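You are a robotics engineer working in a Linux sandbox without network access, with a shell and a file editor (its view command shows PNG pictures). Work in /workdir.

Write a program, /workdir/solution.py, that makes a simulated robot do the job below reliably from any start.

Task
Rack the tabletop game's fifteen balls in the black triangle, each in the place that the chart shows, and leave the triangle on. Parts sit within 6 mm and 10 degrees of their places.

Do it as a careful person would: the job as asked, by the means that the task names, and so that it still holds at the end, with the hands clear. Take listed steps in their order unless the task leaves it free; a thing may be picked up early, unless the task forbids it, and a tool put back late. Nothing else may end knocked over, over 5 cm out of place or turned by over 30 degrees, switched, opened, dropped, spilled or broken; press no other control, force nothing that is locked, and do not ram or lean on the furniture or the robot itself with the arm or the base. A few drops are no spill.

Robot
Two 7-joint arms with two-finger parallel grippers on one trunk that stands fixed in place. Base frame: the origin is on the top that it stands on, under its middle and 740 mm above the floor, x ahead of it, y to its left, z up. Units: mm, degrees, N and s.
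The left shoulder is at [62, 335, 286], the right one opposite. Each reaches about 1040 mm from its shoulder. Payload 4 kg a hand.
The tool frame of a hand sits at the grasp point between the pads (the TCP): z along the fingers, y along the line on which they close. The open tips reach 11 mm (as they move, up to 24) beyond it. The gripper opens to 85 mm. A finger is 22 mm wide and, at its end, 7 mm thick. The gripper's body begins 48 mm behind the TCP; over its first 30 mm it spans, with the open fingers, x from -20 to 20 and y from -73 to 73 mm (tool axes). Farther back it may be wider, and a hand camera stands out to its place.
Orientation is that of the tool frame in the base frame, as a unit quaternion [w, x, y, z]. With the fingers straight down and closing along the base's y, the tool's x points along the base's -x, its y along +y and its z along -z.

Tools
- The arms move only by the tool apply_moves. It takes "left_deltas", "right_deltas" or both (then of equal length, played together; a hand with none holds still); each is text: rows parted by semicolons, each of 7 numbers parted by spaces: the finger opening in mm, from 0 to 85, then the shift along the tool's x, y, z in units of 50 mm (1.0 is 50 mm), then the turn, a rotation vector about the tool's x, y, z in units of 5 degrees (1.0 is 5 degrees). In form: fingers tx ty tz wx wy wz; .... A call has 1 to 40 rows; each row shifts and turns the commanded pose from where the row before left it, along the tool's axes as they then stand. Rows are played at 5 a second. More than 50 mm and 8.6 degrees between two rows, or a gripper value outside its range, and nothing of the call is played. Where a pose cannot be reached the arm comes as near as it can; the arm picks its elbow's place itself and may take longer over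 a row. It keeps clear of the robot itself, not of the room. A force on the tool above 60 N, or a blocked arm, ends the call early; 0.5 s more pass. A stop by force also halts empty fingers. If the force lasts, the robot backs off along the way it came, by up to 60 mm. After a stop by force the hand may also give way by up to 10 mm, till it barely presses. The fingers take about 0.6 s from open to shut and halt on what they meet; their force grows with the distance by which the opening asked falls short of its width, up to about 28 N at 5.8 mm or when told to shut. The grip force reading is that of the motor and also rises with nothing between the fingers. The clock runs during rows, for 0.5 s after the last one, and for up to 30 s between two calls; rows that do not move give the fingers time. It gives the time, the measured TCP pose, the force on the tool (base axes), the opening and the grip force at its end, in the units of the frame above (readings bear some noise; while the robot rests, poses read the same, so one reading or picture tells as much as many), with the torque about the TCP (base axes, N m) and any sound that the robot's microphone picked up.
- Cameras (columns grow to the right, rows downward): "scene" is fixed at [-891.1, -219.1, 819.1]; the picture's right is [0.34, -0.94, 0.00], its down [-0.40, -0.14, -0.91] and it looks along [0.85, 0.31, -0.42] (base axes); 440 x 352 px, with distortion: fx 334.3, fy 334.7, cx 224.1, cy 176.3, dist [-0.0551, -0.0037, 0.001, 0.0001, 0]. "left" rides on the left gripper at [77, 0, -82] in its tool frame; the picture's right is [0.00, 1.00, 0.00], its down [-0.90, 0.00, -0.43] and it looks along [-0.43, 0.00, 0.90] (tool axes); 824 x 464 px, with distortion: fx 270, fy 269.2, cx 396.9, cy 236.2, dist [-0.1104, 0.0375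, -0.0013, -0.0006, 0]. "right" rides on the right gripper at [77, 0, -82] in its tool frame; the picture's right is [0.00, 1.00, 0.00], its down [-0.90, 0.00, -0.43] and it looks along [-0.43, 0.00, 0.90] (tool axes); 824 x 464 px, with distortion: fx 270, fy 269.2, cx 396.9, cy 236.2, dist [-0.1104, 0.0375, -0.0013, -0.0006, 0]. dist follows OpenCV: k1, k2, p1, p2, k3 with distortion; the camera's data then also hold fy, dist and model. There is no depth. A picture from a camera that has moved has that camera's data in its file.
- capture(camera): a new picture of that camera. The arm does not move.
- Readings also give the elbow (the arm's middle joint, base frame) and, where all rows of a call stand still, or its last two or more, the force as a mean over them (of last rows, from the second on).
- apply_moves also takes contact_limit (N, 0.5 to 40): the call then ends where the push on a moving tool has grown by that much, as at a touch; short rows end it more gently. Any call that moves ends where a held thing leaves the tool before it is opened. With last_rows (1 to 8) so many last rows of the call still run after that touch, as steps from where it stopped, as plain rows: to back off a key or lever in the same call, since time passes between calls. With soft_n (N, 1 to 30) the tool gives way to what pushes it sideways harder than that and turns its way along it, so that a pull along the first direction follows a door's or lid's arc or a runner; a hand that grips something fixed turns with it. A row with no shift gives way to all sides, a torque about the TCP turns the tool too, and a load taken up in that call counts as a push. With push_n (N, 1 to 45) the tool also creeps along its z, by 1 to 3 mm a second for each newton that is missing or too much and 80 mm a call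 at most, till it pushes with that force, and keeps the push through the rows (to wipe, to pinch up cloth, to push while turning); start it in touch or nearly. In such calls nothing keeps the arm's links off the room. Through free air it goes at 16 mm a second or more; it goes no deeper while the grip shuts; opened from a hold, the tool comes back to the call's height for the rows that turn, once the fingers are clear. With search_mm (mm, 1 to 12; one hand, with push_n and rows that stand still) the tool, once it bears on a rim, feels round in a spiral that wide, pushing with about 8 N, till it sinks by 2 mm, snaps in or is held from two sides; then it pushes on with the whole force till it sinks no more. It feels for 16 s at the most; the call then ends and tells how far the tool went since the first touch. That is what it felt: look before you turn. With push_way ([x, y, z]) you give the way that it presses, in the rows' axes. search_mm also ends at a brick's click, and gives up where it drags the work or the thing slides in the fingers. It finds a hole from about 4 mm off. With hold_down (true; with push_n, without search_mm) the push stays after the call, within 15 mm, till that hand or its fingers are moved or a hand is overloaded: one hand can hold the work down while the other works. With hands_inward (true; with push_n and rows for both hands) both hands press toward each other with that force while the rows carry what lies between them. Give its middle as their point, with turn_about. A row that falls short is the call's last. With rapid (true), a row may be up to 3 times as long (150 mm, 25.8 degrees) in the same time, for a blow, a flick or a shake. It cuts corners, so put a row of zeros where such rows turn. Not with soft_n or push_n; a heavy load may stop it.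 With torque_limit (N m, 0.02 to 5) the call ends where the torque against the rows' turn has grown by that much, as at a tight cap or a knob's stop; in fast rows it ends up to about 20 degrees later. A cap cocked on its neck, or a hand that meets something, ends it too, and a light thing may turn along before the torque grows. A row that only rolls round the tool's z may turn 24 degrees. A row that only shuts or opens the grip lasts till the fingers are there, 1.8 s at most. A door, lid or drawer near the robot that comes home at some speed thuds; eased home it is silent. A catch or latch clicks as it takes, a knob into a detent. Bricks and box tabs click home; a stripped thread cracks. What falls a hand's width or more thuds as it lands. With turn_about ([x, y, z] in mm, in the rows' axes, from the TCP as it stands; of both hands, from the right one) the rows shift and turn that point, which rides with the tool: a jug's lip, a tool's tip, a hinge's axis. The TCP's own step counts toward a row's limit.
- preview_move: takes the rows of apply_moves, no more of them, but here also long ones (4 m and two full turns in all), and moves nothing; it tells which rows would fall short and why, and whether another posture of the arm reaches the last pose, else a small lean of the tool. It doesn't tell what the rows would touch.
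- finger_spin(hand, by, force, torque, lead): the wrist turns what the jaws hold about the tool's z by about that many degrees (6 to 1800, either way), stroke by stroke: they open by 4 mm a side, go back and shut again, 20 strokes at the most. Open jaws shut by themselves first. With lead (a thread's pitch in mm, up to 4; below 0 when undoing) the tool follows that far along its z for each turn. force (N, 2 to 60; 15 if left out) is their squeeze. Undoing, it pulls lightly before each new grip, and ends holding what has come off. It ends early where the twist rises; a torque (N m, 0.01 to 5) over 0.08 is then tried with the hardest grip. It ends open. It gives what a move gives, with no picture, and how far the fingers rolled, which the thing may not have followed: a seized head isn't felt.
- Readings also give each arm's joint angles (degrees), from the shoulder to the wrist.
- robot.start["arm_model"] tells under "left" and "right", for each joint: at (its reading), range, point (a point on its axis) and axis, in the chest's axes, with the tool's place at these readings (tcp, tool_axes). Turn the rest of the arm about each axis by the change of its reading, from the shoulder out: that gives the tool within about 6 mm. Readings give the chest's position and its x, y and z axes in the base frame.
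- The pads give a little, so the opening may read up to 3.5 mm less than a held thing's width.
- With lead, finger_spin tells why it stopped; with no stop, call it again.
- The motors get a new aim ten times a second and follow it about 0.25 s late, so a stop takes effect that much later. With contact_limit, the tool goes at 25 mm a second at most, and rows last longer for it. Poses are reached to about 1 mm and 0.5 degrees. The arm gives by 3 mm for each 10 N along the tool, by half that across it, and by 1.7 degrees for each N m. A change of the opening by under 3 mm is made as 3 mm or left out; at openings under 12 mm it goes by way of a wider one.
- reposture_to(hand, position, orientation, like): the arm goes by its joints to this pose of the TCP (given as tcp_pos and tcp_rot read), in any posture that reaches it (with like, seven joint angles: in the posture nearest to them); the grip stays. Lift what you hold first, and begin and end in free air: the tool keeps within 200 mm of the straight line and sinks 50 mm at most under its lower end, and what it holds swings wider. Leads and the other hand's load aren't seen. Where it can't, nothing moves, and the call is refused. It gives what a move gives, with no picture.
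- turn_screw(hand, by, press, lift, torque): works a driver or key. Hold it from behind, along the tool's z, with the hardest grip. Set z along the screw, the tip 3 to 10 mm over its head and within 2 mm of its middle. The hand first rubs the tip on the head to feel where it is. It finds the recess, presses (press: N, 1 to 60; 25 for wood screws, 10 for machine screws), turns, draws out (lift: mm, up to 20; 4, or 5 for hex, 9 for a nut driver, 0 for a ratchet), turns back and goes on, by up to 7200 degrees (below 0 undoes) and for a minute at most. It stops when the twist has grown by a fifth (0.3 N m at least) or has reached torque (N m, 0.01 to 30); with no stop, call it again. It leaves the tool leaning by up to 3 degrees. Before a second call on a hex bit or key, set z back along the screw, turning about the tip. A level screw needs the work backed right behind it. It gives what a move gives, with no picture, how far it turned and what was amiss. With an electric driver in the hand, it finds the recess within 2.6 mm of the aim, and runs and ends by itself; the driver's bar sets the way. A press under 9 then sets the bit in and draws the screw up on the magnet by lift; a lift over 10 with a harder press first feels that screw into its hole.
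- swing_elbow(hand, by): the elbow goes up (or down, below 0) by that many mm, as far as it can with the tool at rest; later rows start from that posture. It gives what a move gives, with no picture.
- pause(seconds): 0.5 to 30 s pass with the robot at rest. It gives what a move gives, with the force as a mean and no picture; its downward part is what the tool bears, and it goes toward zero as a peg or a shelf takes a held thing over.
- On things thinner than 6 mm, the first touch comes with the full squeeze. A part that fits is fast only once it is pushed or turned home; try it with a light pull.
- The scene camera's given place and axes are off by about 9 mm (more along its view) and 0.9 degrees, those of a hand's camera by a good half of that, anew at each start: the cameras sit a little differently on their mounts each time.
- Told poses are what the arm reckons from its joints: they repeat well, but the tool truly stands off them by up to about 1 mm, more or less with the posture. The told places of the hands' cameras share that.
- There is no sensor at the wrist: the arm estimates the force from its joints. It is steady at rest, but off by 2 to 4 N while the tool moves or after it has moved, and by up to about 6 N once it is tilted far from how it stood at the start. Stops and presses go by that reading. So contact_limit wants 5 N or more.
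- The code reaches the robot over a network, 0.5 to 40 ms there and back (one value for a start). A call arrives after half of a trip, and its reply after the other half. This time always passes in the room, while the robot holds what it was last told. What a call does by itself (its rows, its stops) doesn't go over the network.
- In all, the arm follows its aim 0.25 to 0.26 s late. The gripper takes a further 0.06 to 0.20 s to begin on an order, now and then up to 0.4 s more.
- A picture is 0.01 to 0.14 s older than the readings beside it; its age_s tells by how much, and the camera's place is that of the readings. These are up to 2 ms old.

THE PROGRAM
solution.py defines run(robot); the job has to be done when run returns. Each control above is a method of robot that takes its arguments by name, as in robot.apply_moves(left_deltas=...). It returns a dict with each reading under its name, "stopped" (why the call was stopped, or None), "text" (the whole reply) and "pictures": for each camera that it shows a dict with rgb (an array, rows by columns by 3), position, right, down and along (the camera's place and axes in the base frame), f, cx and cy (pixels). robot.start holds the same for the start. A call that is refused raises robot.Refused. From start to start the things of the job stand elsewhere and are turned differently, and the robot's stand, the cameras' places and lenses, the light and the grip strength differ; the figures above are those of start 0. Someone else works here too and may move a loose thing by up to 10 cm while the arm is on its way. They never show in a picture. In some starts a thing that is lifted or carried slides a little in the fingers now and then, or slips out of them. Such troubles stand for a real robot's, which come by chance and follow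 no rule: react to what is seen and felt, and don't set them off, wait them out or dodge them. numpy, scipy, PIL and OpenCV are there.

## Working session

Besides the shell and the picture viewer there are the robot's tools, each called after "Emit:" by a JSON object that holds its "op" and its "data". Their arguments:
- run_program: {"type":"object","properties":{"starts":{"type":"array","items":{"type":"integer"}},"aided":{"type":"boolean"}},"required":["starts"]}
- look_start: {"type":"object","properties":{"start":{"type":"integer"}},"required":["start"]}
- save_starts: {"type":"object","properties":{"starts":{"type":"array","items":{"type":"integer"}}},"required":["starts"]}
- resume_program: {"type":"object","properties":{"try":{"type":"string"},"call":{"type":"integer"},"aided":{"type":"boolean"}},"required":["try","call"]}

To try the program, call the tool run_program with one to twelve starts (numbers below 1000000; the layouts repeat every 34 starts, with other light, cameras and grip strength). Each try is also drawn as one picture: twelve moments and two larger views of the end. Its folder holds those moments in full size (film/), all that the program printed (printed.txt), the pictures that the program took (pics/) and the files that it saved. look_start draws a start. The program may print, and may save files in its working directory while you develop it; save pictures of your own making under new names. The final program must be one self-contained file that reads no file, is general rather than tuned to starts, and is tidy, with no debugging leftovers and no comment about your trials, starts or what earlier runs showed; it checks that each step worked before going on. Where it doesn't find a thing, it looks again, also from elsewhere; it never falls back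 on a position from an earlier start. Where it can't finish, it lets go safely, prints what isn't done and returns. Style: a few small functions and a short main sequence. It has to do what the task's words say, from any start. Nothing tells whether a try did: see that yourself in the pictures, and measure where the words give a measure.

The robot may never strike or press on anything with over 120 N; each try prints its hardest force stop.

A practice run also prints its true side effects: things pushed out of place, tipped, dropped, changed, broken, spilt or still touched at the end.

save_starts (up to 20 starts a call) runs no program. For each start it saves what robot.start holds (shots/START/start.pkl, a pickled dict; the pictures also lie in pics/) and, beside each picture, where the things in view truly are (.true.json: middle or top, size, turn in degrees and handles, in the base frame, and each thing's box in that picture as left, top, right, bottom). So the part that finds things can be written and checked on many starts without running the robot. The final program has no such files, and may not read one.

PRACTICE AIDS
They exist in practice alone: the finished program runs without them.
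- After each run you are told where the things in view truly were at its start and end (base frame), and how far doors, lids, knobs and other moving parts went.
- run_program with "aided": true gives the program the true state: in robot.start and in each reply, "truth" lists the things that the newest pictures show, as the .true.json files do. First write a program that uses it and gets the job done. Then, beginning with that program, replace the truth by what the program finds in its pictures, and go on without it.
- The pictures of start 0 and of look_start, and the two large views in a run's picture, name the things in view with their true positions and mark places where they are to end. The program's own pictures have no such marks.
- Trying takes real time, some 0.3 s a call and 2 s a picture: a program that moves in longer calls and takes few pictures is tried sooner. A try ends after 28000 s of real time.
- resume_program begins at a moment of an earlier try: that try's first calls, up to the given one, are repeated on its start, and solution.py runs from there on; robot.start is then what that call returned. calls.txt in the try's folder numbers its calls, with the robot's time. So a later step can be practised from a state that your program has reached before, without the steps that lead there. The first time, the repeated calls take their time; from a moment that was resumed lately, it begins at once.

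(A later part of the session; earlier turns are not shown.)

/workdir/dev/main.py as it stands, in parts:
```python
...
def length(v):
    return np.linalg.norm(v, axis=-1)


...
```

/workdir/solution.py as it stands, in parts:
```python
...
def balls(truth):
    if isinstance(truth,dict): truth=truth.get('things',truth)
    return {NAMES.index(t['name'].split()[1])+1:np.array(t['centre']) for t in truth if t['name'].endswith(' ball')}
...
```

```bash
cd /workdir; ls; ls dev runs; wc -l dev/*.py; cat dev/main.py
```

```text
dev
pics
runs
shots
solution.py
start0
tools_list.py
dev:
base.py
e1.py
e2.py
e3.py
e4.py
geo.py
main.py
t1.py
t2.py
t3.py
t4.py
t5.py
vis.py

runs:
002_start1
004_start1
005_start1
006_start0
006_start1
006_start4
006_start7
007_start1
007_start5
   54 dev/base.py
   21 dev/e1.py
   38 dev/e2.py
   45 dev/e3.py
   65 dev/e4.py
   20 dev/geo.py
  644 dev/main.py
   23 dev/t1.py
   28 dev/t2.py
   21 dev/t3.py
   37 dev/t4.py
   19 dev/t5.py
  105 dev/vis.py
 1120 total
"""Racks the fifteen balls of the tabletop pool game in the triangle, as the chart shows.

The right hand does the work and its camera the seeing. Before each ball the whole table is looked
over anew, so whatever has rolled, slipped or been moved is dealt with as it lies. Units: mm, degrees.
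"""
from dataclasses import dataclass

import cv2
import numpy as np
from scipy.ndimage import maximum_filter
from scipy.optimize import least_squares, linear_sum_assignment
from scipy.spatial.transform import Rotation

# The game.
RADIUS = 19.0
CLOTH_HEIGHT = 50.0                     # nominal; measured with the camera
RAIL_HEIGHT, CUSHION_WIDTH = 26.0, 22.0
WALL_HEIGHT, WALL_INNER, WALL_OUTER = 24.0, 21.0, 28.0      # radii about the corner balls
PITCH = 38.7                            # shares the triangle's slack among the balls
CHART_PITCH = 0.158                     # of a side of the chart's outline
PAINTS = np.array([[0.96, 0.76, 0.13], [0.20, 0.29, 0.72], [0.85, 0.19, 0.16],    # yellow, blue, red
                   [0.32, 0.20, 0.46], [0.95, 0.51, 0.21], [0.19, 0.50, 0.32],    # purple, orange, green
                   [0.41, 0.16, 0.17], [0.18, 0.17, 0.17], [1.00, 1.00, 1.00]])   # maroon, black, white
# Places as (row, seat), in an order that leaves the fingers room; only the middle is shut in.
PLACES = [(4, 2), (3, 2), (4, 3), (3, 1), (4, 1), (3, 3), (3, 0), (4, 4), (4, 0),
          (1, 1), (1, 0), (2, 2), (2, 0), (0, 0), (2, 1)]
LATTICE = np.array([[(row - 8 / 3) * 0.75 ** 0.5, seat - row / 2] for row, seat in PLACES])

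# The robot.
SHOULDER = np.array([62.0, -335.0])
POSTURE = [0, 25, -15, 90, 10, 60, -30]
WRIST, WRIST_NEAR, WRIST_FAR = 328.0, 310.0, 700.0
CAMERA = np.array([77.0, 0.0, -82.0])
TIP, GRIP_DEPTH = 23.0, 4.5             # the tips pass the TCP and a held ball's middle by these
HOLD = np.array([0.0, 0.0, TIP - GRIP_DEPTH])
WIDE, AROUND, LOOSE, SHUT = 85, 54, 43, 0
UP = np.array([0.0, 0.0, 1.0])
CARRY = 46.0                            # lifts a ball clear of the others


class Unfinished(Exception):
    """The job cannot go on."""


# ---------------------------------------------------------------- geometry

def length(v):
    return np.linalg.norm(v, axis=-1)


def unit(v):
    return v / length(v)[..., None]


def circle(count):
    angle = np.arange(count) * 2 * np.pi / count
    return np.stack([np.cos(angle), np.sin(angle)], -1)


def turned(points, degrees):
    c, s = np.cos(np.radians(degrees)), np.sin(np.radians(degrees))
    return np.asarray(points) @ np.array([[c, s], [-s, c]])


def at_level(points, z):
    points = np.asarray(points, float)[..., :2]
    return np.concatenate([points, np.full_like(points[..., :1], z)], -1)


def grid(middle, half, step):
    axes = [np.arange(-h, h + step / 2, step) + m for m, h in zip(middle, half)]
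    return np.stack(np.meshgrid(*axes, indexing="ij"), -1)


def robust_fit(design, values, scale):
    """Linear fit that ignores outliers; gives the solution and the share of the values that agree."""
    weight = np.ones(len(values))
    for width in scale * np.array([4, 3, 2, 1.5, 1, 1]):
        weighted = design.T * weight
        fit = np.linalg.solve(weighted @ design + 1e-2 * np.eye(design.shape[1]), weighted @ values)
        weight = 1 / (1 + ((values - design @ fit) / width) ** 2) ** 2
    return fit, weight.mean()


@dataclass
class Table:
    """The cloth and cushions: a rectangle whose long side lies along the angle."""
    middle: np.ndarray
    angle: float
    half: np.ndarray
    cloth: float = CLOTH_HEIGHT

    @property
    def rest(self):
        return self.cloth + RADIUS

    def spot(self, offsets):
        return at_level(self.middle + turned(offsets, self.angle), self.rest)

    def room(self, points):
        """Distance to the nearest cushion."""
        return (self.half - CUSHION_WIDTH - abs(turned(points[..., :2] - self.middle, -self.angle))).min(-1)


@dataclass
class Triangle:
    """The angle points from the leading corner to the back row."""
    middle: np.ndarray
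    angle: float

    def places(self):
        return self.middle + turned(LATTICE * PITCH, self.angle)

    def offset(self, points):
        """The way to the points from the nearest spot of the triangle that the corner balls span."""
        local = turned(points[..., :2] - self.middle, -self.angle)
        normals, sides = circle(3), turned(circle(3), 90)
        facing = (local @ normals.T).argmax(-1)
        out, along = (local * normals[facing]).sum(-1), (local * sides[facing]).sum(-1)
        out = np.maximum(out - 4 * RADIUS / 3 ** 0.5, 0)
        along = along - np.clip(along, -4 * RADIUS, 4 * RADIUS)
        return turned(out[..., None] * normals[facing] + along[..., None] * sides[facing], self.angle)

    def holds(self, point):
        return length(self.offset(point)) < WALL_OUTER


@dataclass
class Scene:
    table: Table
    triangle: Triangle
    balls: dict

    def others(self, number):
        return np.array([centre for n, centre in self.balls.items() if n != number])

    def height(self, points, number, margin=1.2):
        """Top of whatever stands under the points, but for the ball of that number."""
        top = self.table.cloth + margin + RAIL_HEIGHT * (self.table.room(points) < margin)
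        reach = length(self.triangle.offset(points))
        top += WALL_HEIGHT * ((reach > WALL_INNER - margin) & (reach < WALL_OUTER + margin))
        others = self.others(number)
        dome = (RADIUS + margin) ** 2 - length(points[..., None, :2] - others[:, :2]) ** 2
        return np.maximum(top, np.where(dome > 0, others[:, 2] + abs(dome) ** 0.5, 0).max(-1))


# ---------------------------------------------------------------- seeing

class View:
    """A picture of the hand camera, its place corrected by the error of its mount."""

    def __init__(self, picture, mount):
        self.picture = picture
        self.rgb = cv2.GaussianBlur(picture["rgb"].astype(np.float32), (0, 0), 0.7)
        self.remount(mount)

    def remount(self, mount):
        told = np.array([self.picture[axis] for axis in ("right", "down", "along")]).T
        self.axes = told @ Rotation.from_rotvec(mount[3:], degrees=True).as_matrix()
        self.eye = self.picture["position"] + told @ mount[:3]

    def pixels(self, points):
        lens = self.picture
        k1, k2, p1, p2, k3 = lens["dist"]
        x, y, z = np.moveaxis((points - self.eye) @ self.axes, -1, 0)
        x, y = x / np.maximum(z, 1), y / np.maximum(z, 1)
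        r = x * x + y * y
        gain = 1 + r * (k1 + r * (k2 + r * k3))
        return (lens["f"] * (x * gain + 2 * p1 * x * y + p2 * (r + 2 * x * x)) + lens["cx"],
                lens["fy"] * (y * gain + 2 * p2 * x * y + p1 * (r + 2 * y * y)) + lens["cy"])

    def sees(self, points):
        """True for points that are in the picture and above or between the fingers."""
        u, v = self.pixels(points)
        between = (abs(u - self.picture["cx"]) < 55) & (v < 400)
        return (u > 2) & (u < self.rgb.shape[1] - 3) & (v > 2) & ((v < 268) | between)

    def sees_ball(self, centres):
        return self.sees(self.across(centres, circle(8))).all(-1)

    def colours(self, points):
        u, v = (np.float32(a).reshape(len(points), -1) for a in self.pixels(points))
        return cv2.remap(self.rgb, u, v, cv2.INTER_LINEAR).reshape(points.shape)

    def face(self, centres):
        """Two axes across the line of sight, each as long as the outline's radius of a ball there."""
        sight = centres - self.eye
        first = unit(np.cross(sight, self.axes[:, 1]))
        size = RADIUS / np.sqrt(1 - (RADIUS / length(sight)) ** 2)
        return np.stack([first, unit(np.cross(sight, first))], -2) * size[..., None, None]

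    def across(self, centres, offsets):
        """Points seen at the offsets, in radii, from the middle of balls at the centres."""
        return centres[..., None, :] + offsets @ self.face(centres)


def tone(colours):
    """A colour scale on which dark things differ as much as bright ones."""
    return np.log(colours + 20)


def redness(views, points):
    """Share of the views that show the cloth's red at the points; a half where none shows them."""
    red, seen = 0.005, 0.01
    for view in views:
        colour, sees = view.colours(points), view.sees(points)
        ratio = colour[..., 0] / (colour[..., 1] + 3)
        red, seen = red + sees * np.clip(ratio - 1.5, 0, 1), seen + sees
    return np.float32(red / seen)


def edge_offsets(profiles, steps, reach):
    """Place of the clearest change of colour near the middle of each profile."""
    slope = length(np.gradient(profiles, axis=1))
    peak = (slope * np.exp(-0.5 * (steps / reach) ** 2)).argmax(1)
    near = np.clip(peak, 2, len(steps) - 3)[:, None] + np.arange(-2, 3)
    weight = np.take_along_axis(slope, near, 1) ** 4 + 1e-12
    return (steps[near] * weight).sum(1) / weight.sum(1)


def find_table(views, cloth):
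    """The largest red patch, if it is large enough to be the game."""
    points = at_level(grid(SHOULDER + [500, 100], (600, 600), 4), cloth + RAIL_HEIGHT * 0.7)
    red = cv2.morphologyEx(np.uint8(redness(views, points) > 0.6), cv2.MORPH_OPEN, np.ones((3, 3)))
    count, labels, stats, _ = cv2.connectedComponentsWithStats(red)
    if count < 2 or stats[1:, cv2.CC_STAT_AREA].max() < 4000:
        return None
    patch = points[labels == 1 + stats[1:, cv2.CC_STAT_AREA].argmax()]
    middle, size, angle = cv2.minAreaRect(np.float32(patch[:, :2]))
    angle += 90 * (size[0] < size[1])
    return Table(np.array(middle), (angle + 90) % 180 - 90, np.array(sorted(size)[::-1]) / 2, cloth)


def find_triangle(views, table):
    """The dark wall on the red cloth; the corner that points down the table leads."""
    top = table.cloth + WALL_HEIGHT
    points = at_level(table.spot(grid((0, 0), table.half, 3)), top)
    red, best = redness(views, points), (0.45, None)
    for angle in range(0, 120, 3):
        reach = length(Triangle(np.zeros(2), angle).offset(grid((0, 0), (129, 129), 3)))
        wall, outside = abs(reach - 24.5) < 3, abs(reach - 35) < 4
        match = cv2.filter2D(red, -1, outside / outside.sum() - wall / wall.sum())
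        if match.max() > best[0]:
            best = match.max(), Triangle(points.reshape(-1, 3)[match.argmax(), :2], angle + table.angle)
    triangle = best[1]
    if triangle is not None:
        view = min(views, key=lambda v: length(v.eye - at_level(triangle.middle, top)))
        fit_wall(view, triangle, top)
        triangle.angle += 120 * (turned(circle(3), triangle.angle) @ (triangle.middle - table.middle)).argmax()
    return triangle


def fit_wall(view, triangle, top):
    """Moves the triangle onto the outer edge of its wall in the picture."""
    steps = np.linspace(-6, 6, 49)
    for reach in (4, 2, 1.5):
        around = triangle.middle + 115 * circle(240)
        normal = unit(triangle.offset(around))
        edge = around - triangle.offset(around) + normal * WALL_OUTER
        profile = at_level(edge[:, None] + normal[:, None] * steps[:, None], top)
        seen = view.sees(profile).all(1)
        colour = view.colours(profile)
        offsets = edge_offsets(colour[..., :1] - colour[..., 1:2], steps, reach)
        lever = (turned(edge - triangle.middle, 90) * normal).sum(1) * np.pi / 180
        fit, _ = robust_fit(np.c_[normal, lever, np.ones(240)][seen], offsets[seen], 0.7)
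        triangle.middle, triangle.angle = triangle.middle + fit[:2], triangle.angle + fit[2]


def roundness(views, centres):
    """How much the views show a ball's outline at each of the centres: about 1 at best."""
    total, count = np.zeros(len(centres)), np.zeros(len(centres))
    for view in views:
        seen = np.flatnonzero(view.sees_ball(centres))
        for part in np.array_split(seen, len(seen) // 8000 + 1) if len(seen) else []:
            inner, outer = (tone(view.colours(view.across(centres[part], circle(36) * s))) for s in (0.88, 1.09))
            radial = length(outer - inner) ** 2
            around = sum(length(np.roll(ring, 1, 1) - ring) ** 2 for ring in (inner, outer)) / 2
            total[part] += ((radial - around) / (radial + around + 0.12 ** 2)).mean(1)
            count[part] += 1
    return total / np.maximum(count, 1)


def fit_ball(views, centre, free=np.eye(3)[:2]):
    """Moves the centre along the free directions onto the ball's outline; also tells how well it fits."""
    rim, steps = circle(72), np.linspace(-0.24, 0.24, 33)
    for reach in (0.15, 0.1, 0.07):
        design, offsets = [], []
        for view in views:
            profile = view.across(centre, (rim[:, None] * (1 + steps)[:, None]).reshape(-1, 2))
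            offsets.append(edge_offsets(tone(view.colours(profile.reshape(72, -1, 3))), steps, reach) * RADIUS)
            design.append(np.c_[rim @ unit(view.face(centre)) @ free.T, np.ones(72)])
        fit, share = robust_fit(np.vstack(design), np.concatenate(offsets), 0.7)
        centre = centre + fit[:-1] @ free
    return centre, share


DISC = grid((0, 0), (0.84, 0.84), 0.07).reshape(-1, 2)
DISC = DISC[length(DISC) < 0.85]


def white_of(colours):
    """The colour of the white parts among these."""
    colours = colours.reshape(-1, 3)
    return np.median(colours[colours.min(1) >= np.percentile(colours.min(1), 90)], 0)


def paint_shares(colours):
    """Share of each paint among colours that are scaled to white."""
    differ = np.log(colours[..., None, :] + 0.1) - np.log(PAINTS + 0.1)
    shade = differ.mean(-1, keepdims=True)
    nearest = length(differ - 0.55 * shade).argmin(-1)
    return (nearest[..., None] == np.arange(len(PAINTS))).mean(-2)


def mismatch(shares, stripe_white):
    """How badly the paint shares fit each of the balls 1 to 15: about 0 at best."""
    white, numbers = shares[:, -1:], np.arange(15)
    paint = shares[:, :-1] / np.maximum(1 - white, 0.05)
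    striped = np.clip(0.5 + (white - stripe_white) * 2, 0, 1)
    return 1 - paint[:, numbers % 8] + 0.6 * abs(striped - (numbers > 7))


def round_spots(views, table, middle, half, z):
    """Places on that level where the views show the outline of a ball."""
    points = at_level(middle + turned(grid((0, 0), half, 2.5), table.angle), z)
    score = roundness(views, points.reshape(-1, 3)).reshape(points.shape[:2])
    return points[(score == maximum_filter(score, 7)) & (score > 0.25)]


def find_balls(views, table, spots):
    """The spots that truly hold a ball, fitted to it, and each ball's paint shares."""
    fitted = []
< truncated 21 characters >:
        seeing = [view for view in views if view.sees_ball(spot)]
        centre, share = fit_ball(seeing, spot)
        fitted.append((share + roundness(seeing, centre[None])[0], centre))
    centres = np.array([centre for quality, centre in sorted(fitted, key=lambda f: -f[0]) if quality > 0.75])
    if not len(centres):
        return np.zeros((0, 3)), np.zeros((0, len(PAINTS)))
    shares = np.zeros((len(centres), len(PAINTS)))
    for view in views:
        seen = view.sees_ball(centres)
        if seen.any():
            colours = view.colours(view.across(centres[seen], DISC))
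            weight = (100 / length(centres[seen] - view.eye)) ** 2
            shares[seen] += paint_shares(colours / white_of(colours)) * weight[:, None]
    shares /= np.maximum(shares.sum(1, keepdims=True), 1e-9)
    kept = []
    for index in np.flatnonzero((shares[:, -1] > 0.015) & (table.room(centres) > 0)):
        if all(length(centres[index] - centres[other]) > 1.6 * RADIUS for other in kept):
            kept.append(index)
    return centres[kept], shares[kept]


def name_balls(centres, shares):
    """Number to centre, for the balls whose paint leaves no doubt."""
    cost = mismatch(shares, 0.33)
    return {int(n) + 1: centres[i] for i, n in zip(*linear_sum_assignment(cost)) if cost[i, n] < 0.85}


def outlines(image):
    """Corners of the triangles that are drawn in thin lines on a bright ground."""
    grey = cv2.GaussianBlur(image.min(2).astype(np.float32), (0, 0), 0.7)
    ink = grey / np.maximum(cv2.morphologyEx(grey, cv2.MORPH_CLOSE, np.ones((9, 9))), 1)
    for level in (0.8, 0.7, 0.88):
        for contour in cv2.findContours(np.uint8(ink < level), cv2.RETR_LIST, cv2.CHAIN_APPROX_SIMPLE)[0]:
            hull = np.float32(cv2.convexHull(contour))
            if cv2.contourArea(hull) > 4000:
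                area, corners = cv2.minEnclosingTriangle(hull)
                if cv2.contourArea(hull) > 0.97 * area:
                    yield corners.reshape(3, 2)


def chart_discs(image, corners, depths, offsets):
    """Colours at the offsets (down, right; in radii) of the discs; the corners are top, left and right."""
    down, right = np.moveaxis((LATTICE[:, None] + offsets / 2) * CHART_PITCH, -1, 0)
    low = 1 / 3 + down / 3 ** 0.5
    weights = np.stack([1 - 2 * low, low - right, low + right], -1) * depths
    pixels = np.float32(weights @ corners / weights.sum(-1, keepdims=True))
    return cv2.remap(image, pixels[..., 0], pixels[..., 1], cv2.INTER_LINEAR).astype(float)


def read_chart(view):
    """The numbers that the chart shows for PLACES, if this view shows it clearly."""
    lens = view.picture
    matrix = np.array([[lens["f"], 0, lens["cx"]], [0, lens["fy"], lens["cy"]], [0, 0, 1]])
    image = cv2.undistort(lens["rgb"], matrix, np.array(lens["dist"], float))
    spot, band = circle(12) * 0.38, circle(12)[[2, 3, 4, 8, 9, 10]] * 0.72
    best = 0.45, None
    for corners in outlines(image):
        rays = unit(np.c_[corners, np.ones(3)] @ np.linalg.inv(matrix).T @ view.axes.T)
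        order = np.argsort(-rays[:, 2])
        corners = corners[order[[0, 1, 2] if np.linalg.det(rays[order]) < 0 else [0, 2, 1]]]
        slants = np.exp(np.insert(grid((0, 0), (0.4, 0.4), 0.04).reshape(-1, 2), 0, 0, axis=1))
        depths = max(slants, key=lambda d: chart_discs(image, corners, d, spot).min(-1).mean()
                     - chart_discs(image, corners, d, band).min(-1).mean())
        white = np.percentile(chart_discs(image, corners, depths, spot), 80, axis=1)
        ring = chart_discs(image, corners, depths, circle(48) * 0.76) / np.maximum(white[:, None], 1)
        cost = mismatch(paint_shares(ring), 0.2)
        places, numbers = linear_sum_assignment(cost)
        if cost[places, numbers].mean() < best[0] and (cost.argmin(1) == numbers).sum() >= 13:
            best = cost[places, numbers].mean(), [int(n) + 1 for n in numbers]
    return best[1]


# ---------------------------------------------------------------- moving

def attitude(yaw, lean=(0, 0)):
    """Fingers down, the camera toward the yaw, then leaned by that many degrees toward base x and y."""
    upright = Rotation.from_euler("xz", [180, yaw], degrees=True)
    return Rotation.from_rotvec([lean[1], -lean[0], 0], degrees=True) * upright


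def reaching(point, yaw):
    """The attitude of that yaw that leans just enough to keep the arm well within its reach."""
    way = point[:2] - SHOULDER
    beyond = length(way) - np.clip(length(way), WRIST_NEAR, WRIST_FAR)
    return attitude(yaw, unit(way) * np.degrees(np.arcsin(np.clip(beyond / WRIST, -0.6, 0.6))))


class Hand:
    """An arm. Its point is the spot between the fingers where the middle of a held ball is."""

    def __init__(self, robot, side):
        self.robot, self.side = robot, side
        self.mount = np.zeros(6)
        self.opening = WIDE
        self.point, self.turn = np.zeros(3), Rotation.identity()
        self.note(robot.start, trust=1.0)

    def note(self, reading, trust=0.4):
        """Draws the reckoned pose toward the read one, fully if the arm has not followed."""
        self.width = reading[self.side + "_width"]
        turn = Rotation.from_quat(np.roll(reading[self.side + "_tcp_rot"], -1))
        miss = reading[self.side + "_tcp_pos"] + turn.apply(HOLD) - self.point
        twist = (turn * self.turn.inv()).as_rotvec(degrees=True)
        followed = not reading["stopped"] and length(miss) < 4 and length(twist) < 3
        trust = trust if followed else 1.0
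        self.point = self.point + trust * miss
        self.turn = Rotation.from_rotvec(trust * twist, degrees=True) * self.turn
        return followed

    def move(self, point, turn=None, opening=None, speed=200, **limits):
        """Takes the point along a straight line; tells whether it got there."""
        turn = self.turn if turn is None else turn
        self.opening = self.opening if opening is None else opening
        spin = (self.turn.inv() * turn).as_rotvec(degrees=True)
        count = int(max(length(point - self.point) * 5 / speed, length(spin) / 7)) + 1
        shares = np.append(np.arange(count + 1) / count, 1)[:, None]
        turns = self.turn * Rotation.from_rotvec(shares * spin, degrees=True)
        tcps = self.point + shares * (point - self.point) - turns.apply(HOLD)
        rows = np.c_[np.full(count + 1, self.opening), turns[:-1].inv().apply(np.diff(tcps, axis=0)) / 50,
                     np.diff(shares, axis=0) * spin / 5]
        for part in np.array_split(rows, len(rows) // 40 + 1):
            text = "; ".join(" ".join(f"{value:.5f}" for value in row) for row in part)
            reading = self.robot.apply_moves(**{self.side + "_deltas": text}, **limits)
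            if reading["stopped"]:
                break
        self.point, self.turn = np.array(point, float), turn
        return self.note(reading)

    def set_fingers(self, opening):
        self.opening = opening
        self.note(self.robot.apply_moves(**{self.side + "_deltas": f"{opening} 0 0 0 0 0 0"}), trust=0.0)

    def rise(self, z, **options):
        if self.point[2] < z:
            self.move(at_level(self.point, z), **options)

    def unfold(self, point, turn):
        """Goes to the pose with the elbow up and every joint far from its ends."""
        self.note(self.robot.reposture_to(hand=self.side, position=(point - turn.apply(HOLD)).tolist(),
                                          orientation=np.roll(turn.as_quat(), 1).tolist(), like=POSTURE), trust=1.0)

    def holds_ball(self):
        return self.opening == SHUT and abs(self.width - 2 * RADIUS) < 4

    def look(self):
        return View(self.robot.capture(camera=self.side)["pictures"][self.side], self.mount)

    def look_from(self, eye, turn):
        self.move(eye + turn.apply(HOLD - CAMERA), turn, WIDE)
        return self.look()

    def look_at(self, target, distance, turn):
        """A view with the target in the middle of the part that the fingers leave free."""
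        return self.look_from(target - distance * turn.apply([-0.14, 0, 0.99]), turn)


# ---------------------------------------------------------------- the steps

def clear_left_arm(robot):
    left = Hand(robot, "left")
    left.rise(440)
    left.move(np.array([380.0, 270.0, 440.0]))


def locate_table(hand):
    hand.unfold(at_level(SHOULDER + [420, 130], 330), attitude(0))
    views = []
    for ahead, left in ((480, 170), (350, 330), (600, 0), (400, -150)):
        views.append(hand.look_at(at_level(SHOULDER + [ahead, left], CLOTH_HEIGHT), 430, attitude(-90, (0, 8))))
        table = find_table(views, CLOTH_HEIGHT)
        if table and any(view.sees(table.spot(grid((0, 0), table.half, 60)) * [1, 1, 1]).mean() > 0.9 for view in views):
            return table, views
    if table is None:
        raise Unfinished("the pool table was not found")
    return table, views


def locate_chart(hand, table):
    """Looks along the bench beside the game until the chart has been read."""
    for distance, lean in ((380, 50), (330, 42)):
        for along in (60, 160, -60, -180, 280):
            target = at_level(table.spot([along, table.half[1] + 190]), 95)
            chart = read_chart(hand.look_at(target, distance, attitude(-90, (0, lean))))
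            if chart:
                return chart
    raise Unfinished("the chart could not be read")


def balls_in(view, table):
    return find_balls([view], table, round_spots([view], table, table.middle, table.half, table.rest))[0]


def calibrate(hand, table, views):
    """Finds the camera's true mount and the cloth's height from the same balls seen from many sides."""
    known = balls_in(views[-1], table)
    if len(known) < 5:
        raise Unfinished("the balls were not found")
    target = known.mean(0) + [30, 0, 0]
    views = views + [hand.look_at(target, distance, attitude(yaw, lean)) for yaw, lean, distance in (
        (-80, (-15, 20), 270), (-40, (0, 0), 220), (0, (-25, 0), 290), (40, (-5, 10), 230), (80, (-10, -22), 270))]
    views.append(hand.look_at(target + [130, 0, 0], 240, attitude(0, (22, 0))))
    sightings = []
    for view in views:
        found = balls_in(view, table)
        apart = length(found[:, None] - known)
        near = apart.min(1) < 22
        sightings.append((view, apart.argmin(1)[near], np.array(view.pixels(found[near]))))

    def misses(guess):
        centres = at_level(guess[7:].reshape(-1, 2), guess[6])
        for view in views:
            view.remount(guess[:6])
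        return np.concatenate([(view.pixels(centres[which]) - pixels).ravel() for view, which, pixels in sightings]
                              + [guess[:6] / [20, 20, 20, 3, 3, 3]])

    fit = least_squares(misses, np.r_[np.zeros(6), table.rest, known[:, :2].ravel()], loss="cauchy", f_scale=0.7)
    if np.median(abs(misses(fit.x))) > 1:
        raise Unfinished("the camera could not be calibrated")
    hand.mount = fit.x[:6]
    table = find_table(views, fit.x[6] - RADIUS)
    return table, find_triangle(views, table)


def survey(hand, table, triangle):
    """Finds the triangle and every ball, taking more views while something is missing."""
    toward = np.sign(turned(triangle.middle - table.middle, -table.angle)[0])
    for yaw in (0, 45, -45):
        hand.rise(table.rest + CARRY)
        views = [hand.look_from(at_level(triangle.middle, table.rest + 215), attitude(yaw, (17, 0)))]
        for along, lean in ((-50, 14), (-170, 0), (150, 5)):
            views.append(hand.look_from(table.spot([along * toward, 0]) + 290 * UP, attitude(yaw, (lean, 0))))
            seen = find_triangle(views, table)
            if seen is None:
                continue
            moved, triangle = length(seen.middle - triangle.middle) > 40, seen
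            if moved:
                break
            balls = name_balls(*find_balls(views, table, round_spots(views, table, table.middle, table.half, table.rest)))
            if len(balls) == 15:
                return Scene(table, triangle, balls)
    raise Unfinished("not all of the balls and the triangle were found")


def best_approach(scene, number, centre, opening, yaws):
    """The attitude that lets the fingers come lowest round a ball there, and how far short they stay."""
    finger = np.array([[x, side * y, GRIP_DEPTH - back] for x in np.linspace(-11, 11, 9) for side in (-1, 1)
                       for y in np.linspace(RADIUS, opening / 2 + 7, 5) for back in (0, 12)])

    def shortfall(yaw):
        points = centre + reaching(centre, yaw).apply(finger)
        return max(0.0, (scene.height(points, number) - points[:, 2]).max())

    yaw = min(yaws, key=lambda yaw: shortfall(yaw) + abs(yaw) / 100)
    return reaching(centre, yaw), shortfall(yaw)


def pick(hand, scene, number):
    """Grips and lifts the ball after a last look at it; tells whether it is in the hand."""
    centre = scene.balls[number]
    turn, _ = best_approach(scene, number, centre, AROUND + 4, range(-90, 91, 10))
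    hand.move(centre + 55 * UP, turn, AROUND)
    view = hand.look()
    seen, shares = find_balls([view], scene.table, round_spots([view], scene.table, centre[:2], (10, 10), centre[2]))
    if not len(seen) or length(seen[0] - centre) > 5:
        return False
    if hand.move(seen[0], speed=25, contact_limit=10):
        hand.set_fingers(SHUT)
        if not hand.holds_ball():
            hand.set_fingers(AROUND)
    hand.rise(scene.table.rest + CARRY, speed=80)
    return hand.holds_ball()


def put(hand, scene, number, target):
    """Carries the held ball to the target and lets it go as low as the fingers have room."""
    yaws = (scene.triangle.angle + np.array([0, 60, 120]) + 90) % 180 - 90
    turn, short = best_approach(scene, number, target, LOOSE, yaws)
    hand.move(target + CARRY * UP, turn, speed=120)
    if hand.holds_ball():
        hand.look()
        hand.move(target + (short + 14) * UP, speed=60)
        hand.move(target + (short + 0.3) * UP, speed=15, contact_limit=8)
    hand.set_fingers(LOOSE)
    hand.rise(scene.table.rest + CARRY, speed=60)


def rack_balls(hand, table, triangle, chart):
    for _ in range(45):
        scene = survey(hand, table, triangle)
        triangle = scene.triangle
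        targets = dict(zip(chart, at_level(triangle.places(), table.rest)))
        astray = [n for n in chart if length(scene.balls[n] - targets[n]) > 4.5]
        if not astray:
            return
        if pick(hand, scene, astray[0]):
            put(hand, scene, astray[0], targets[astray[0]])
    raise Unfinished(f"balls {astray} are not in their places")


def run(robot):
    hand = Hand(robot, "right")
    try:
        clear_left_arm(robot)
        table, views = locate_table(hand)
        chart = locate_chart(hand, table)
        table, triangle = calibrate(hand, table, views)
        rack_balls(hand, table, triangle, chart)
        print("Done: all fifteen balls are in their places.")
    except (Unfinished, robot.Refused) as trouble:
        print("Not done:", trouble)
    hand.rise(250)
```

```bash
cd /workdir; sed -n 268,282p dev/main.py; cat dev/base.py; cat dev/t5.py; cat dev/e4.py; nproc; free -g
```

```text
def roundness(views, centres):
    """How much the views show a ball's outline at each of the centres: about 1 at best."""
    total, count = np.zeros(len(centres)), np.zeros(len(centres))
    for view in views:
        seen = np.flatnonzero(view.sees_ball(centres))
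        for part in np.array_split(seen, len(seen) // 8000 + 1) if len(seen) else []:
            inner, outer = (tone(view.colours(view.across(centres[part], circle(36) * s))) for s in (0.88, 1.09))
            radial = length(outer - inner) ** 2
            around = sum(length(np.roll(ring, 1, 1) - ring) ** 2 for ring in (inner, outer)) / 2
            total[part] += ((radial - around) / (radial + around + 0.12 ** 2)).mean(1)
            count[part] += 1
    return total / np.maximum(count, 1)


import numpy as np, pickle, time
from scipy.spatial.transform import Rotation as Rot
def pose(r,h):
    q=r[h+'_tcp_rot']; return np.array(r[h+'_tcp_pos'],float), Rot.from_quat([q[1],q[2],q[3],q[0]])
DOWN=Rot.from_matrix(np.diag([-1.,1,-1]))
def ori(yaw=0,lean=0,az=0):
    """yaw about vertical; then fingers lean by `lean` toward azimuth az"""
    a=np.radians(az)
    return Rot.from_rotvec(np.radians(lean)*np.array([np.sin(a),-np.cos(a),0]))*Rot.from_euler('z',yaw,degrees=True)*DOWN
def rows(p0,R0,p1,R1,w,step=45,turn=8):
    rv=(R0.inv()*R1).as_rotvec()
    n=max(1,int(np.ceil(max(np.linalg.norm(p1-p0)/step,np.degrees(np.linalg.norm(rv))/turn))))
    out=[]
    for i in range(n):
        R=R0*Rot.from_rotvec(rv*i/n)
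        out.append([w,*(R.inv().apply((p1-p0)/n)/50),*(np.degrees(rv)/n/5)])
    return out
def txt(rs): return ';'.join(' '.join(f'{v:.4f}' for v in r) for r in rs)
class Arm:
    def __init__(s,robot,h='right'):
        s.robot=robot; s.h=h; s.r=robot.start; s.w=85; s.log=[]
    def pose(s): return pose(s.r,s.h)
    def play(s,rs,**k):
        for i in range(0,len(rs),40):
            s.r=s.robot.apply_moves(**{s.h+'_deltas':txt(rs[i:i+40])},**k)
            if s.r['stopped']: print('STOP',s.r['stopped']); break
        return s.r
    def go(s,p,R=None,w=None,step=45,hold=0,**k):
        p0,R0=s.pose(); R=R0 if R is None else R
        if w is not None: s.w=w
        s.play(rows(p0,R0,np.array(p,float),R,s.w,step)+[[s.w,0,0,0,0,0,0]]*hold,**k)
        p1,R1=s.pose()
        print('go',np.round(p,1),'err',np.round(p1-p,1),round(np.degrees((R.inv()*R1).magnitude()),2),'w',s.r[s.h+'_width'],'F',s.r[s.h+'_force'],'t',s.r['clock'],'J',s.r[s.h+'_joint angles'])
    def grip(s,w,n=1):
        s.w=w; s.play([[w,0,0,0,0,0,0]]*n); print('grip',w,s.r[s.h+'_width'],s.r[s.h+'_finger_force'],s.r[s.h+'_force'],s.r['clock'])
    def shot(s,tag='',cam=None):
        cam=cam or s.h
        r=s.robot.capture(camera=cam)
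        s.log.append(dict(tag=tag,pic=r['pictures'][cam],truth=r.get('truth'),r={k:v for k,v in s.r.items() if k not in('pictures',)}))
        return r
    def save(s): pickle.dump(s.log,open('log.pkl','wb'))
NAMES='one two three four five six seven eight nine ten eleven twelve thirteen fourteen fifteen'.split()
def balls(truth):
    if isinstance(truth,dict): truth=truth.get('things',truth)
    return {NAMES.index(t['name'].split()[1])+1:np.array(t['centre']) for t in truth if t['name'].endswith(' ball')}
def quat(R):
    q=R.as_quat(); return [q[3],q[0],q[1],q[2]]
def tip(w): return 11+np.sqrt(57.5**2-(37-(85-w)/2)**2)-44
def setup(robot):
    l=Arm(robot,'left'); p,R=l.pose(); l.go([p[0],p[1],450]); l.go([300,330,450])
    a=Arm(robot); a.r=l.r
    a.r=robot.reposture_to(hand='right',position=[450,-200,300],orientation=quat(ori(180,15)),like=[-20,20,0,100,0,45,-20])
    print(a.r['right_joint angles'],a.r['right_tcp_pos'],a.r['clock'])
    return a
import sys,pickle,time,json; sys.path.insert(0,'/workdir/dev')
from main import *
from base import balls
np.set_printoptions(precision=1,suppress=True,linewidth=200)
class FakeHand:
    def __init__(s,pics): s.p=iter(pics); s.mount=np.zeros(6)
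    def look_at(s,*a): return View(next(s.p),s.mount)
for s in (0,1,4,7):
    L=pickle.load(open(f'runs/006_start{s}/log.pkl','rb')); Z=np.zeros(6)
    t=time.time(); print(s,[read_chart(View(e['pic'],Z)) for e in L if e['tag']=='chart'],round(time.time()-t,1))
    v=[View(e['pic'],Z) for e in L[:6]]; tb=find_table(v,50); 
    h=FakeHand([e['pic'] for e in L[1:6]]+[L[8]['pic']]); t=time.time()
    tb,tr=calibrate(h,tb,v[:1]); print('  ',h.mount,tb,tr,round(time.time()-t,1))
    errs=[]
    for e in L:
        if e['tag']=='hover':
            vw=View(e['pic'],h.mount); B=balls(e['truth']); c=balls_in(vw,tb)
            T=np.array(list(B.values())); d=length(c[:,None]-T); errs+=list(c-T[d.argmin(1)])
    errs=np.array(errs); ok=length(errs)<6; print('   hover err',errs[ok].mean(0),errs[ok].std(0),'false',(~ok).sum(),'of',len(ok))
CHART=[[1],[9,2],[3,8,10],[11,4,12,5],[6,13,14,7,15]]
ORDER=[(4,2),(3,2),(4,3),(3,1),(4,1),(3,3),(3,0),(4,4),(4,0),(1,1),(1,0),(2,2),(2,0),(0,0),(2,1)]
SH=np.array([62,-335.])
def slotpos(c,th,i,j,s=38.8):
    u=np.array([np.cos(th),np.sin(th)]); v=np.array([-u[1],u[0]])
    return np.append(c+(i-8/3)*s*.866*u+(j-i/2)*s*v,69)
def att(p,yaw):
    d=p[:2]-SH; D=np.linalg.norm(d)
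    return ori(180+yaw,np.degrees(np.arcsin((D-np.clip(D,300,708))/310)),np.degrees(np.arctan2(d[1],d[0])))
def coredist(P,c,th):
    V=[slotpos(c,th,*ij,38)[:2] for ij in[(0,0),(4,0),(4,4)]]
    ds=[];cr=[]
    for a,b in zip(V,V[1:]+V[:1]):
        t=np.clip((P-a)@(b-a)/152**2,0,1); ds.append(np.linalg.norm(P-a-t[:,None]*(b-a),axis=1)); cr.append((b-a)[0]*(P-a)[:,1]-(b-a)[1]*(P-a)[:,0])
    cr=np.array(cr); inside=(cr>0).all(0)|(cr<0).all(0)
    return np.where(inside,0,np.min(ds,0))
DEPTH=4
def lift(p,R,w,others,c,th,m=1.2):
    pts=np.array([[x,s*y,DEPTH-z] for x in np.linspace(-11,11,9) for y in (19,22,25,w/2+7) for s in(-1,1) for z in (0,8,16)])
    P=p+R.apply(pts); h=np.full(len(P),50.)
    d=coredist(P[:,:2],c,th); h[(d>21-m)&(d<28+m)]=74+m
    for o in others:
        q=(19+m)**2-((P[:,:2]-o[:2])**2).sum(1); h=np.maximum(h,np.where(q>0,o[2]+np.sqrt(np.abs(q)),0))
    return max(0,(h-P[:,2]).max())
def run(robot):
    a=setup(robot)
    def to(p,R,**k): a.go(p-R.apply([0,0,tip(38)-DEPTH]),R,**k)
    def fine(p,R):
        t=p-R.apply([0,0,tip(38)-DEPTH]); es=[]
        for i in range(4):
            e=a.pose()[0]-t; es.append(e.round(1).tolist())
            if np.linalg.norm(e[:2])<0.5 and abs(e[2])<.7: break
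            to(p,R)
        print('   fine',es)
    B=balls(a.shot('first')['truth'])
    mid=np.mean(list(B.values()),0)
    a.go([mid[0]+260,-165,200],ori(180,15))
    t=[t for t in a.shot('rack')['truth'] if 'ball' not in t['name']][0]
    c=np.array(t['centre'][:2])+([21.9,0] if 'tri' in t['name'] else [190,0]); th=0
    done=[]
    for ij in ORDER:
      n=CHART[ij[0]][ij[1]]; S=slotpos(c,th,*ij)
      for attempt in range(2):
        R=att(B[n],0)
        to(B[n]+[0,0,90],R,w=60,hold=1)
        B.update(balls(a.shot('hover')['truth']))
        to(B[n]+[0,0,45],R); to(B[n],R,step=20); a.grip(0)
        to(B[n]+[0,0,50],R,step=25)
        oth=[v for k,v in B.items() if k!=n]
        h,_,yaw=min((round(lift(S,att(S,y),43,oth,c,th),0),abs(y),y) for y in (0,60,-60))
        R=att(S,yaw)
        if a.r['right_width']>30: to(S+[0,0,50],R,step=30,hold=1)
        B.update(balls(a.shot('carry')['truth']))
        if a.r['right_width']<30:
            print('LOST',n,B[n]); a.go(a.pose()[0]+[0,0,60],R,w=60); continue
        to(S+[0,0,h+14],R,step=15); fine(S+[0,0,h+14],R)
        to(S+[0,0,h+.5],R,step=4); fine(S+[0,0,h+.5],R)
        p=a.pose()[0]; B.update(balls(a.shot('low')['truth'])); 
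        a.grip(43,2); print('   PLACE',n,'yaw',yaw,'h',h,'in hand',(B[n]-S).round(1),'shift',(a.pose()[0]-p).round(1),a.r['right_joint angles'])
        to(S+[0,0,50],R,step=15)
        a.go([c[0]-50,c[1],190],ori(180,14),w=85,hold=1)
        tr=a.shot('rack')['truth']; B.update(balls(tr)); done.append(ij)
        print('RACK',' '.join('%d:%d,%d'%(CHART[i][j],*(B[CHART[i][j]]-slotpos(c,th,i,j))[:2].round()) for i,j in done),[t['centre'] for t in tr if 'ball' not in t['name']],B[n][2])
        break
    a.save(); print('.'*1500)
2
               total        used        free      shared  buff/cache   available
Mem:               3           0           3           0           0           3
Swap:              0           0           0
```

```bash
cd /workdir; cat > dev/tail.py <<'EOF'


# ---- development logging (not part of the final program)
import pickle, time, traceback, sys
np.set_printoptions(precision=1, suppress=True, linewidth=200)
_NAMES='one two three four five six seven eight nine ten eleven twelve thirteen fourteen fifteen'.split()
class _Spy:
    def __init__(s, robot):
        s.r = robot; s.start = robot.start; s.Refused = robot.Refused; s.log = []; s.tag=''; s.truth={}; s.last=robot.start
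    def __getattr__(s, name):
        f = getattr(s.r, name)
        def call(**k):
            r = f(**k)
            s.last = r
            if r.get('truth'):
                t = r['truth']; t = t.get('things', t) if isinstance(t, dict) else t
                for x in t:
                    s.truth[_NAMES.index(x['name'].split()[1])+1 if x['name'].endswith(' ball') else x['name']] = np.array(x['centre'])
            who = [fr.name for fr in traceback.extract_stack()[:-1] if fr.filename == __file__ or 'solution' in fr.filename]
            s.log.append(dict(name=name, args=k, who=who, r={a: b for a, b in r.items() if a != 'text'}, truth=dict(s.truth)))
            if r['stopped']: print('   STOP', who[-3:], r['stopped'], r['right_force'], r['right_tcp_pos'], r['right_width'])
            if 'sound' in r['text'].lower() or 'heard' in r['text'].lower(): print('   SOUND', who[-3:], [l for l in r['text'].splitlines() if 'sound' in l.lower() or 'heard' in l.lower()])
            return r
        return call
def _trace(name, show):
    f = globals()[name]
    def g(*a, **k):
        t = time.process_time()
        r = f(*a, **k)
        print(f"[{_spy.last['clock']:.0f}s #{len(_spy.log)} cpu{time.process_time()-t:.1f}] {name}", show(r, *a), 'J', np.round(_spy.last['right_joint angles']).astype(int).tolist())
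        return r
    globals()[name] = g
def _survey(sc, *a):
    e = [c - _spy.truth[n] for n, c in sc.balls.items() if n in _spy.truth]
    return f"n={len(sc.balls)} tri={sc.triangle.middle} {sc.triangle.angle:.1f} " + (f"err mean {np.mean(e,0)} max {length(np.array(e)).max():.1f}" if e else '')
_real_run = run
def run(robot):
    global _spy
    _spy = _Spy(robot)
    _trace('locate_table', lambda r, *a: r[0])
    _trace('locate_chart', lambda r, *a: r)
    _trace('calibrate', lambda r, h, *a: (r, h.mount))
    _trace('survey', _survey)
    _trace('pick', lambda r, h, sc, n, *a: (n, r, h.width))
    _trace('put', lambda r, h, sc, n, t, *a: (n, t, r, _spy.truth.get(n)))
    try:
        _real_run(_spy)
    except Exception:
        traceback.print_exc(file=sys.stdout)
    for e in _spy.log:
        for p in e['r'].get('pictures', {}).values():
            p['rgb'] = cv2.imencode('.png', p['rgb'])[1]
    pickle.dump(_spy.log, open('log.pkl', 'wb'))
    print('clock', _spy.last['clock'], 'calls', len(_spy.log), 'pictures', sum(e['name'] == 'capture' for e in _spy.log))
    print('.' * 1500)
EOF
cat > dev/logs.py <<'EOF'
import pickle, cv2, glob
def load(run):
    L=pickle.load(open(glob.glob(f'/workdir/runs/{run}/log.pkl')[0],'rb'))
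    for e in L:
        for p in e['r'].get('pictures',{}).values():
            p['rgb']=cv2.imdecode(p['rgb'],cv2.IMREAD_UNCHANGED); e['pic']=p
    return L
EOF
sed -i 's/ \* \[1, 1, 1\])/)/' dev/main.py; cat dev/main.py dev/tail.py > solution.py; python -c "import solution"; df -h /workdir | tail -1; du -sh runs
```

```text
/dev/vda        252G  2.4G   79G   3% /
836M	runs
```

Emit:
{"op": "run_program", "data": {"starts": [2], "aided": true}}

```text
start 2: the program crashed; ended at 17 s after 5 calls; force stops 0; side effects: none; picture: runs/008_start2/film.png
truly, at the start (base frame, mm): mini one ball middle [455.0, -85.0, 69.0], turned 26.0 degrees; mini nine ball middle [384.0, -259.0, 69.0], turned 32.0 degrees; mini two ball middle [317.0, -258.0, 69.0], turned 34.0 degrees; mini three ball middle [386.0, -89.0, 69.0], turned -9.0 degrees; mini eight ball middle [528.0, -173.0, 69.0], turned 17.0 degrees; mini ten ball middle [529.0, -86.0, 69.0], turned -4.0 degrees; mini eleven ball middle [321.0, -86.0, 69.0], turned -4.0 degrees; mini four ball middle [254.0, -256.0, 69.0], turned 5.0 degrees; mini twelve ball middle [461.0, -173.0, 69.0], turned -18.0 degrees; mini five ball middle [387.0, -169.0, 69.0], turned -29.0 degrees; mini six ball middle [531.0, -253.0, 69.0], turned -3.0 degrees; mini thirteen ball middle [456.0, -257.0, 69.0], turned -17.0 degrees; mini fourteen ball middle [245.0, -87.0, 69.0], turned -9.0 degrees; mini seven ball middle [255.0, -174.0, 69.0], turned -1.0 degrees; mini fifteen ball middle [320.0, -167.0, 69.0], turned 15.0 degrees; rack chart middle [584.0, 246.0, 120.0], turned 17.0 degrees
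truly, at the end (base frame, mm): mini one ball middle [455.0, -85.0, 69.0], turned 26.0 degrees; mini nine ball middle [384.0, -259.0, 69.0], turned 32.0 degrees; mini two ball middle [317.0, -258.0, 69.0], turned 34.0 degrees; mini three ball middle [386.0, -89.0, 69.0], turned -9.0 degrees; mini eight ball middle [528.0, -173.0, 69.0], turned 17.0 degrees; mini ten ball middle [529.0, -86.0, 69.0], turned -4.0 degrees; mini eleven ball middle [321.0, -86.0, 69.0], turned -4.0 degrees; mini four ball middle [254.0, -256.0, 69.0], turned 5.0 degrees; mini twelve ball middle [461.0, -173.0, 69.0], turned -18.0 degrees; mini five ball middle [387.0, -169.0, 69.0], turned -29.0 degrees; mini six ball middle [531.0, -253.0, 69.0], turned -3.0 degrees; mini thirteen ball middle [456.0, -257.0, 69.0], turned -17.0 degrees; mini fourteen ball middle [245.0, -87.0, 69.0], turned -9.0 degrees; mini seven ball middle [255.0, -174.0, 69.0], turned -1.0 degrees; mini fifteen ball middle [320.0, -167.0, 69.0], turned 15.0 degrees; tabletop pool game middle [510.0, -165.0, 38.0], turned 0.0 degrees
Traceback (most recent call last):
  File "solution.py", line 691, in run
    _real_run(_spy)
    ~~~~~~~~~^^^^^^
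  File "solution.py", line 637, in run
    table, views = locate_table(hand)
                   ~~~~~~~~~~~~^^^^^^
  File "solution.py", line 674, in g
    print(f"[{_spy.last['clock']:.0f}s #{len(_spy.log)} cpu{time.process_time()-t:.1f}] {name}", show(r, *a), 'J', np.round(_spy.last['right_joint angles']).astype(int).tolist())
              ~~~~~~~~~^^^^^^^^^
KeyError: 'clock'
Traceback (most recent call last):
  File "solution.py", line 698, in run
    print('clock', _spy.last['clock'], 'calls', len(_spy.log), 'pictures', sum(e['name'] == 'capture' for e in _spy.log))
                   ~~~~~~~~~^^^^^^^^^
KeyError: 'clock'
```

```bash
cd /workdir; sed -i "s/            s.last = r$/            s.last = r if 'clock' in r else s.last/" dev/tail.py; cat dev/main.py dev/tail.py > solution.py
```

```text
(no output)
```

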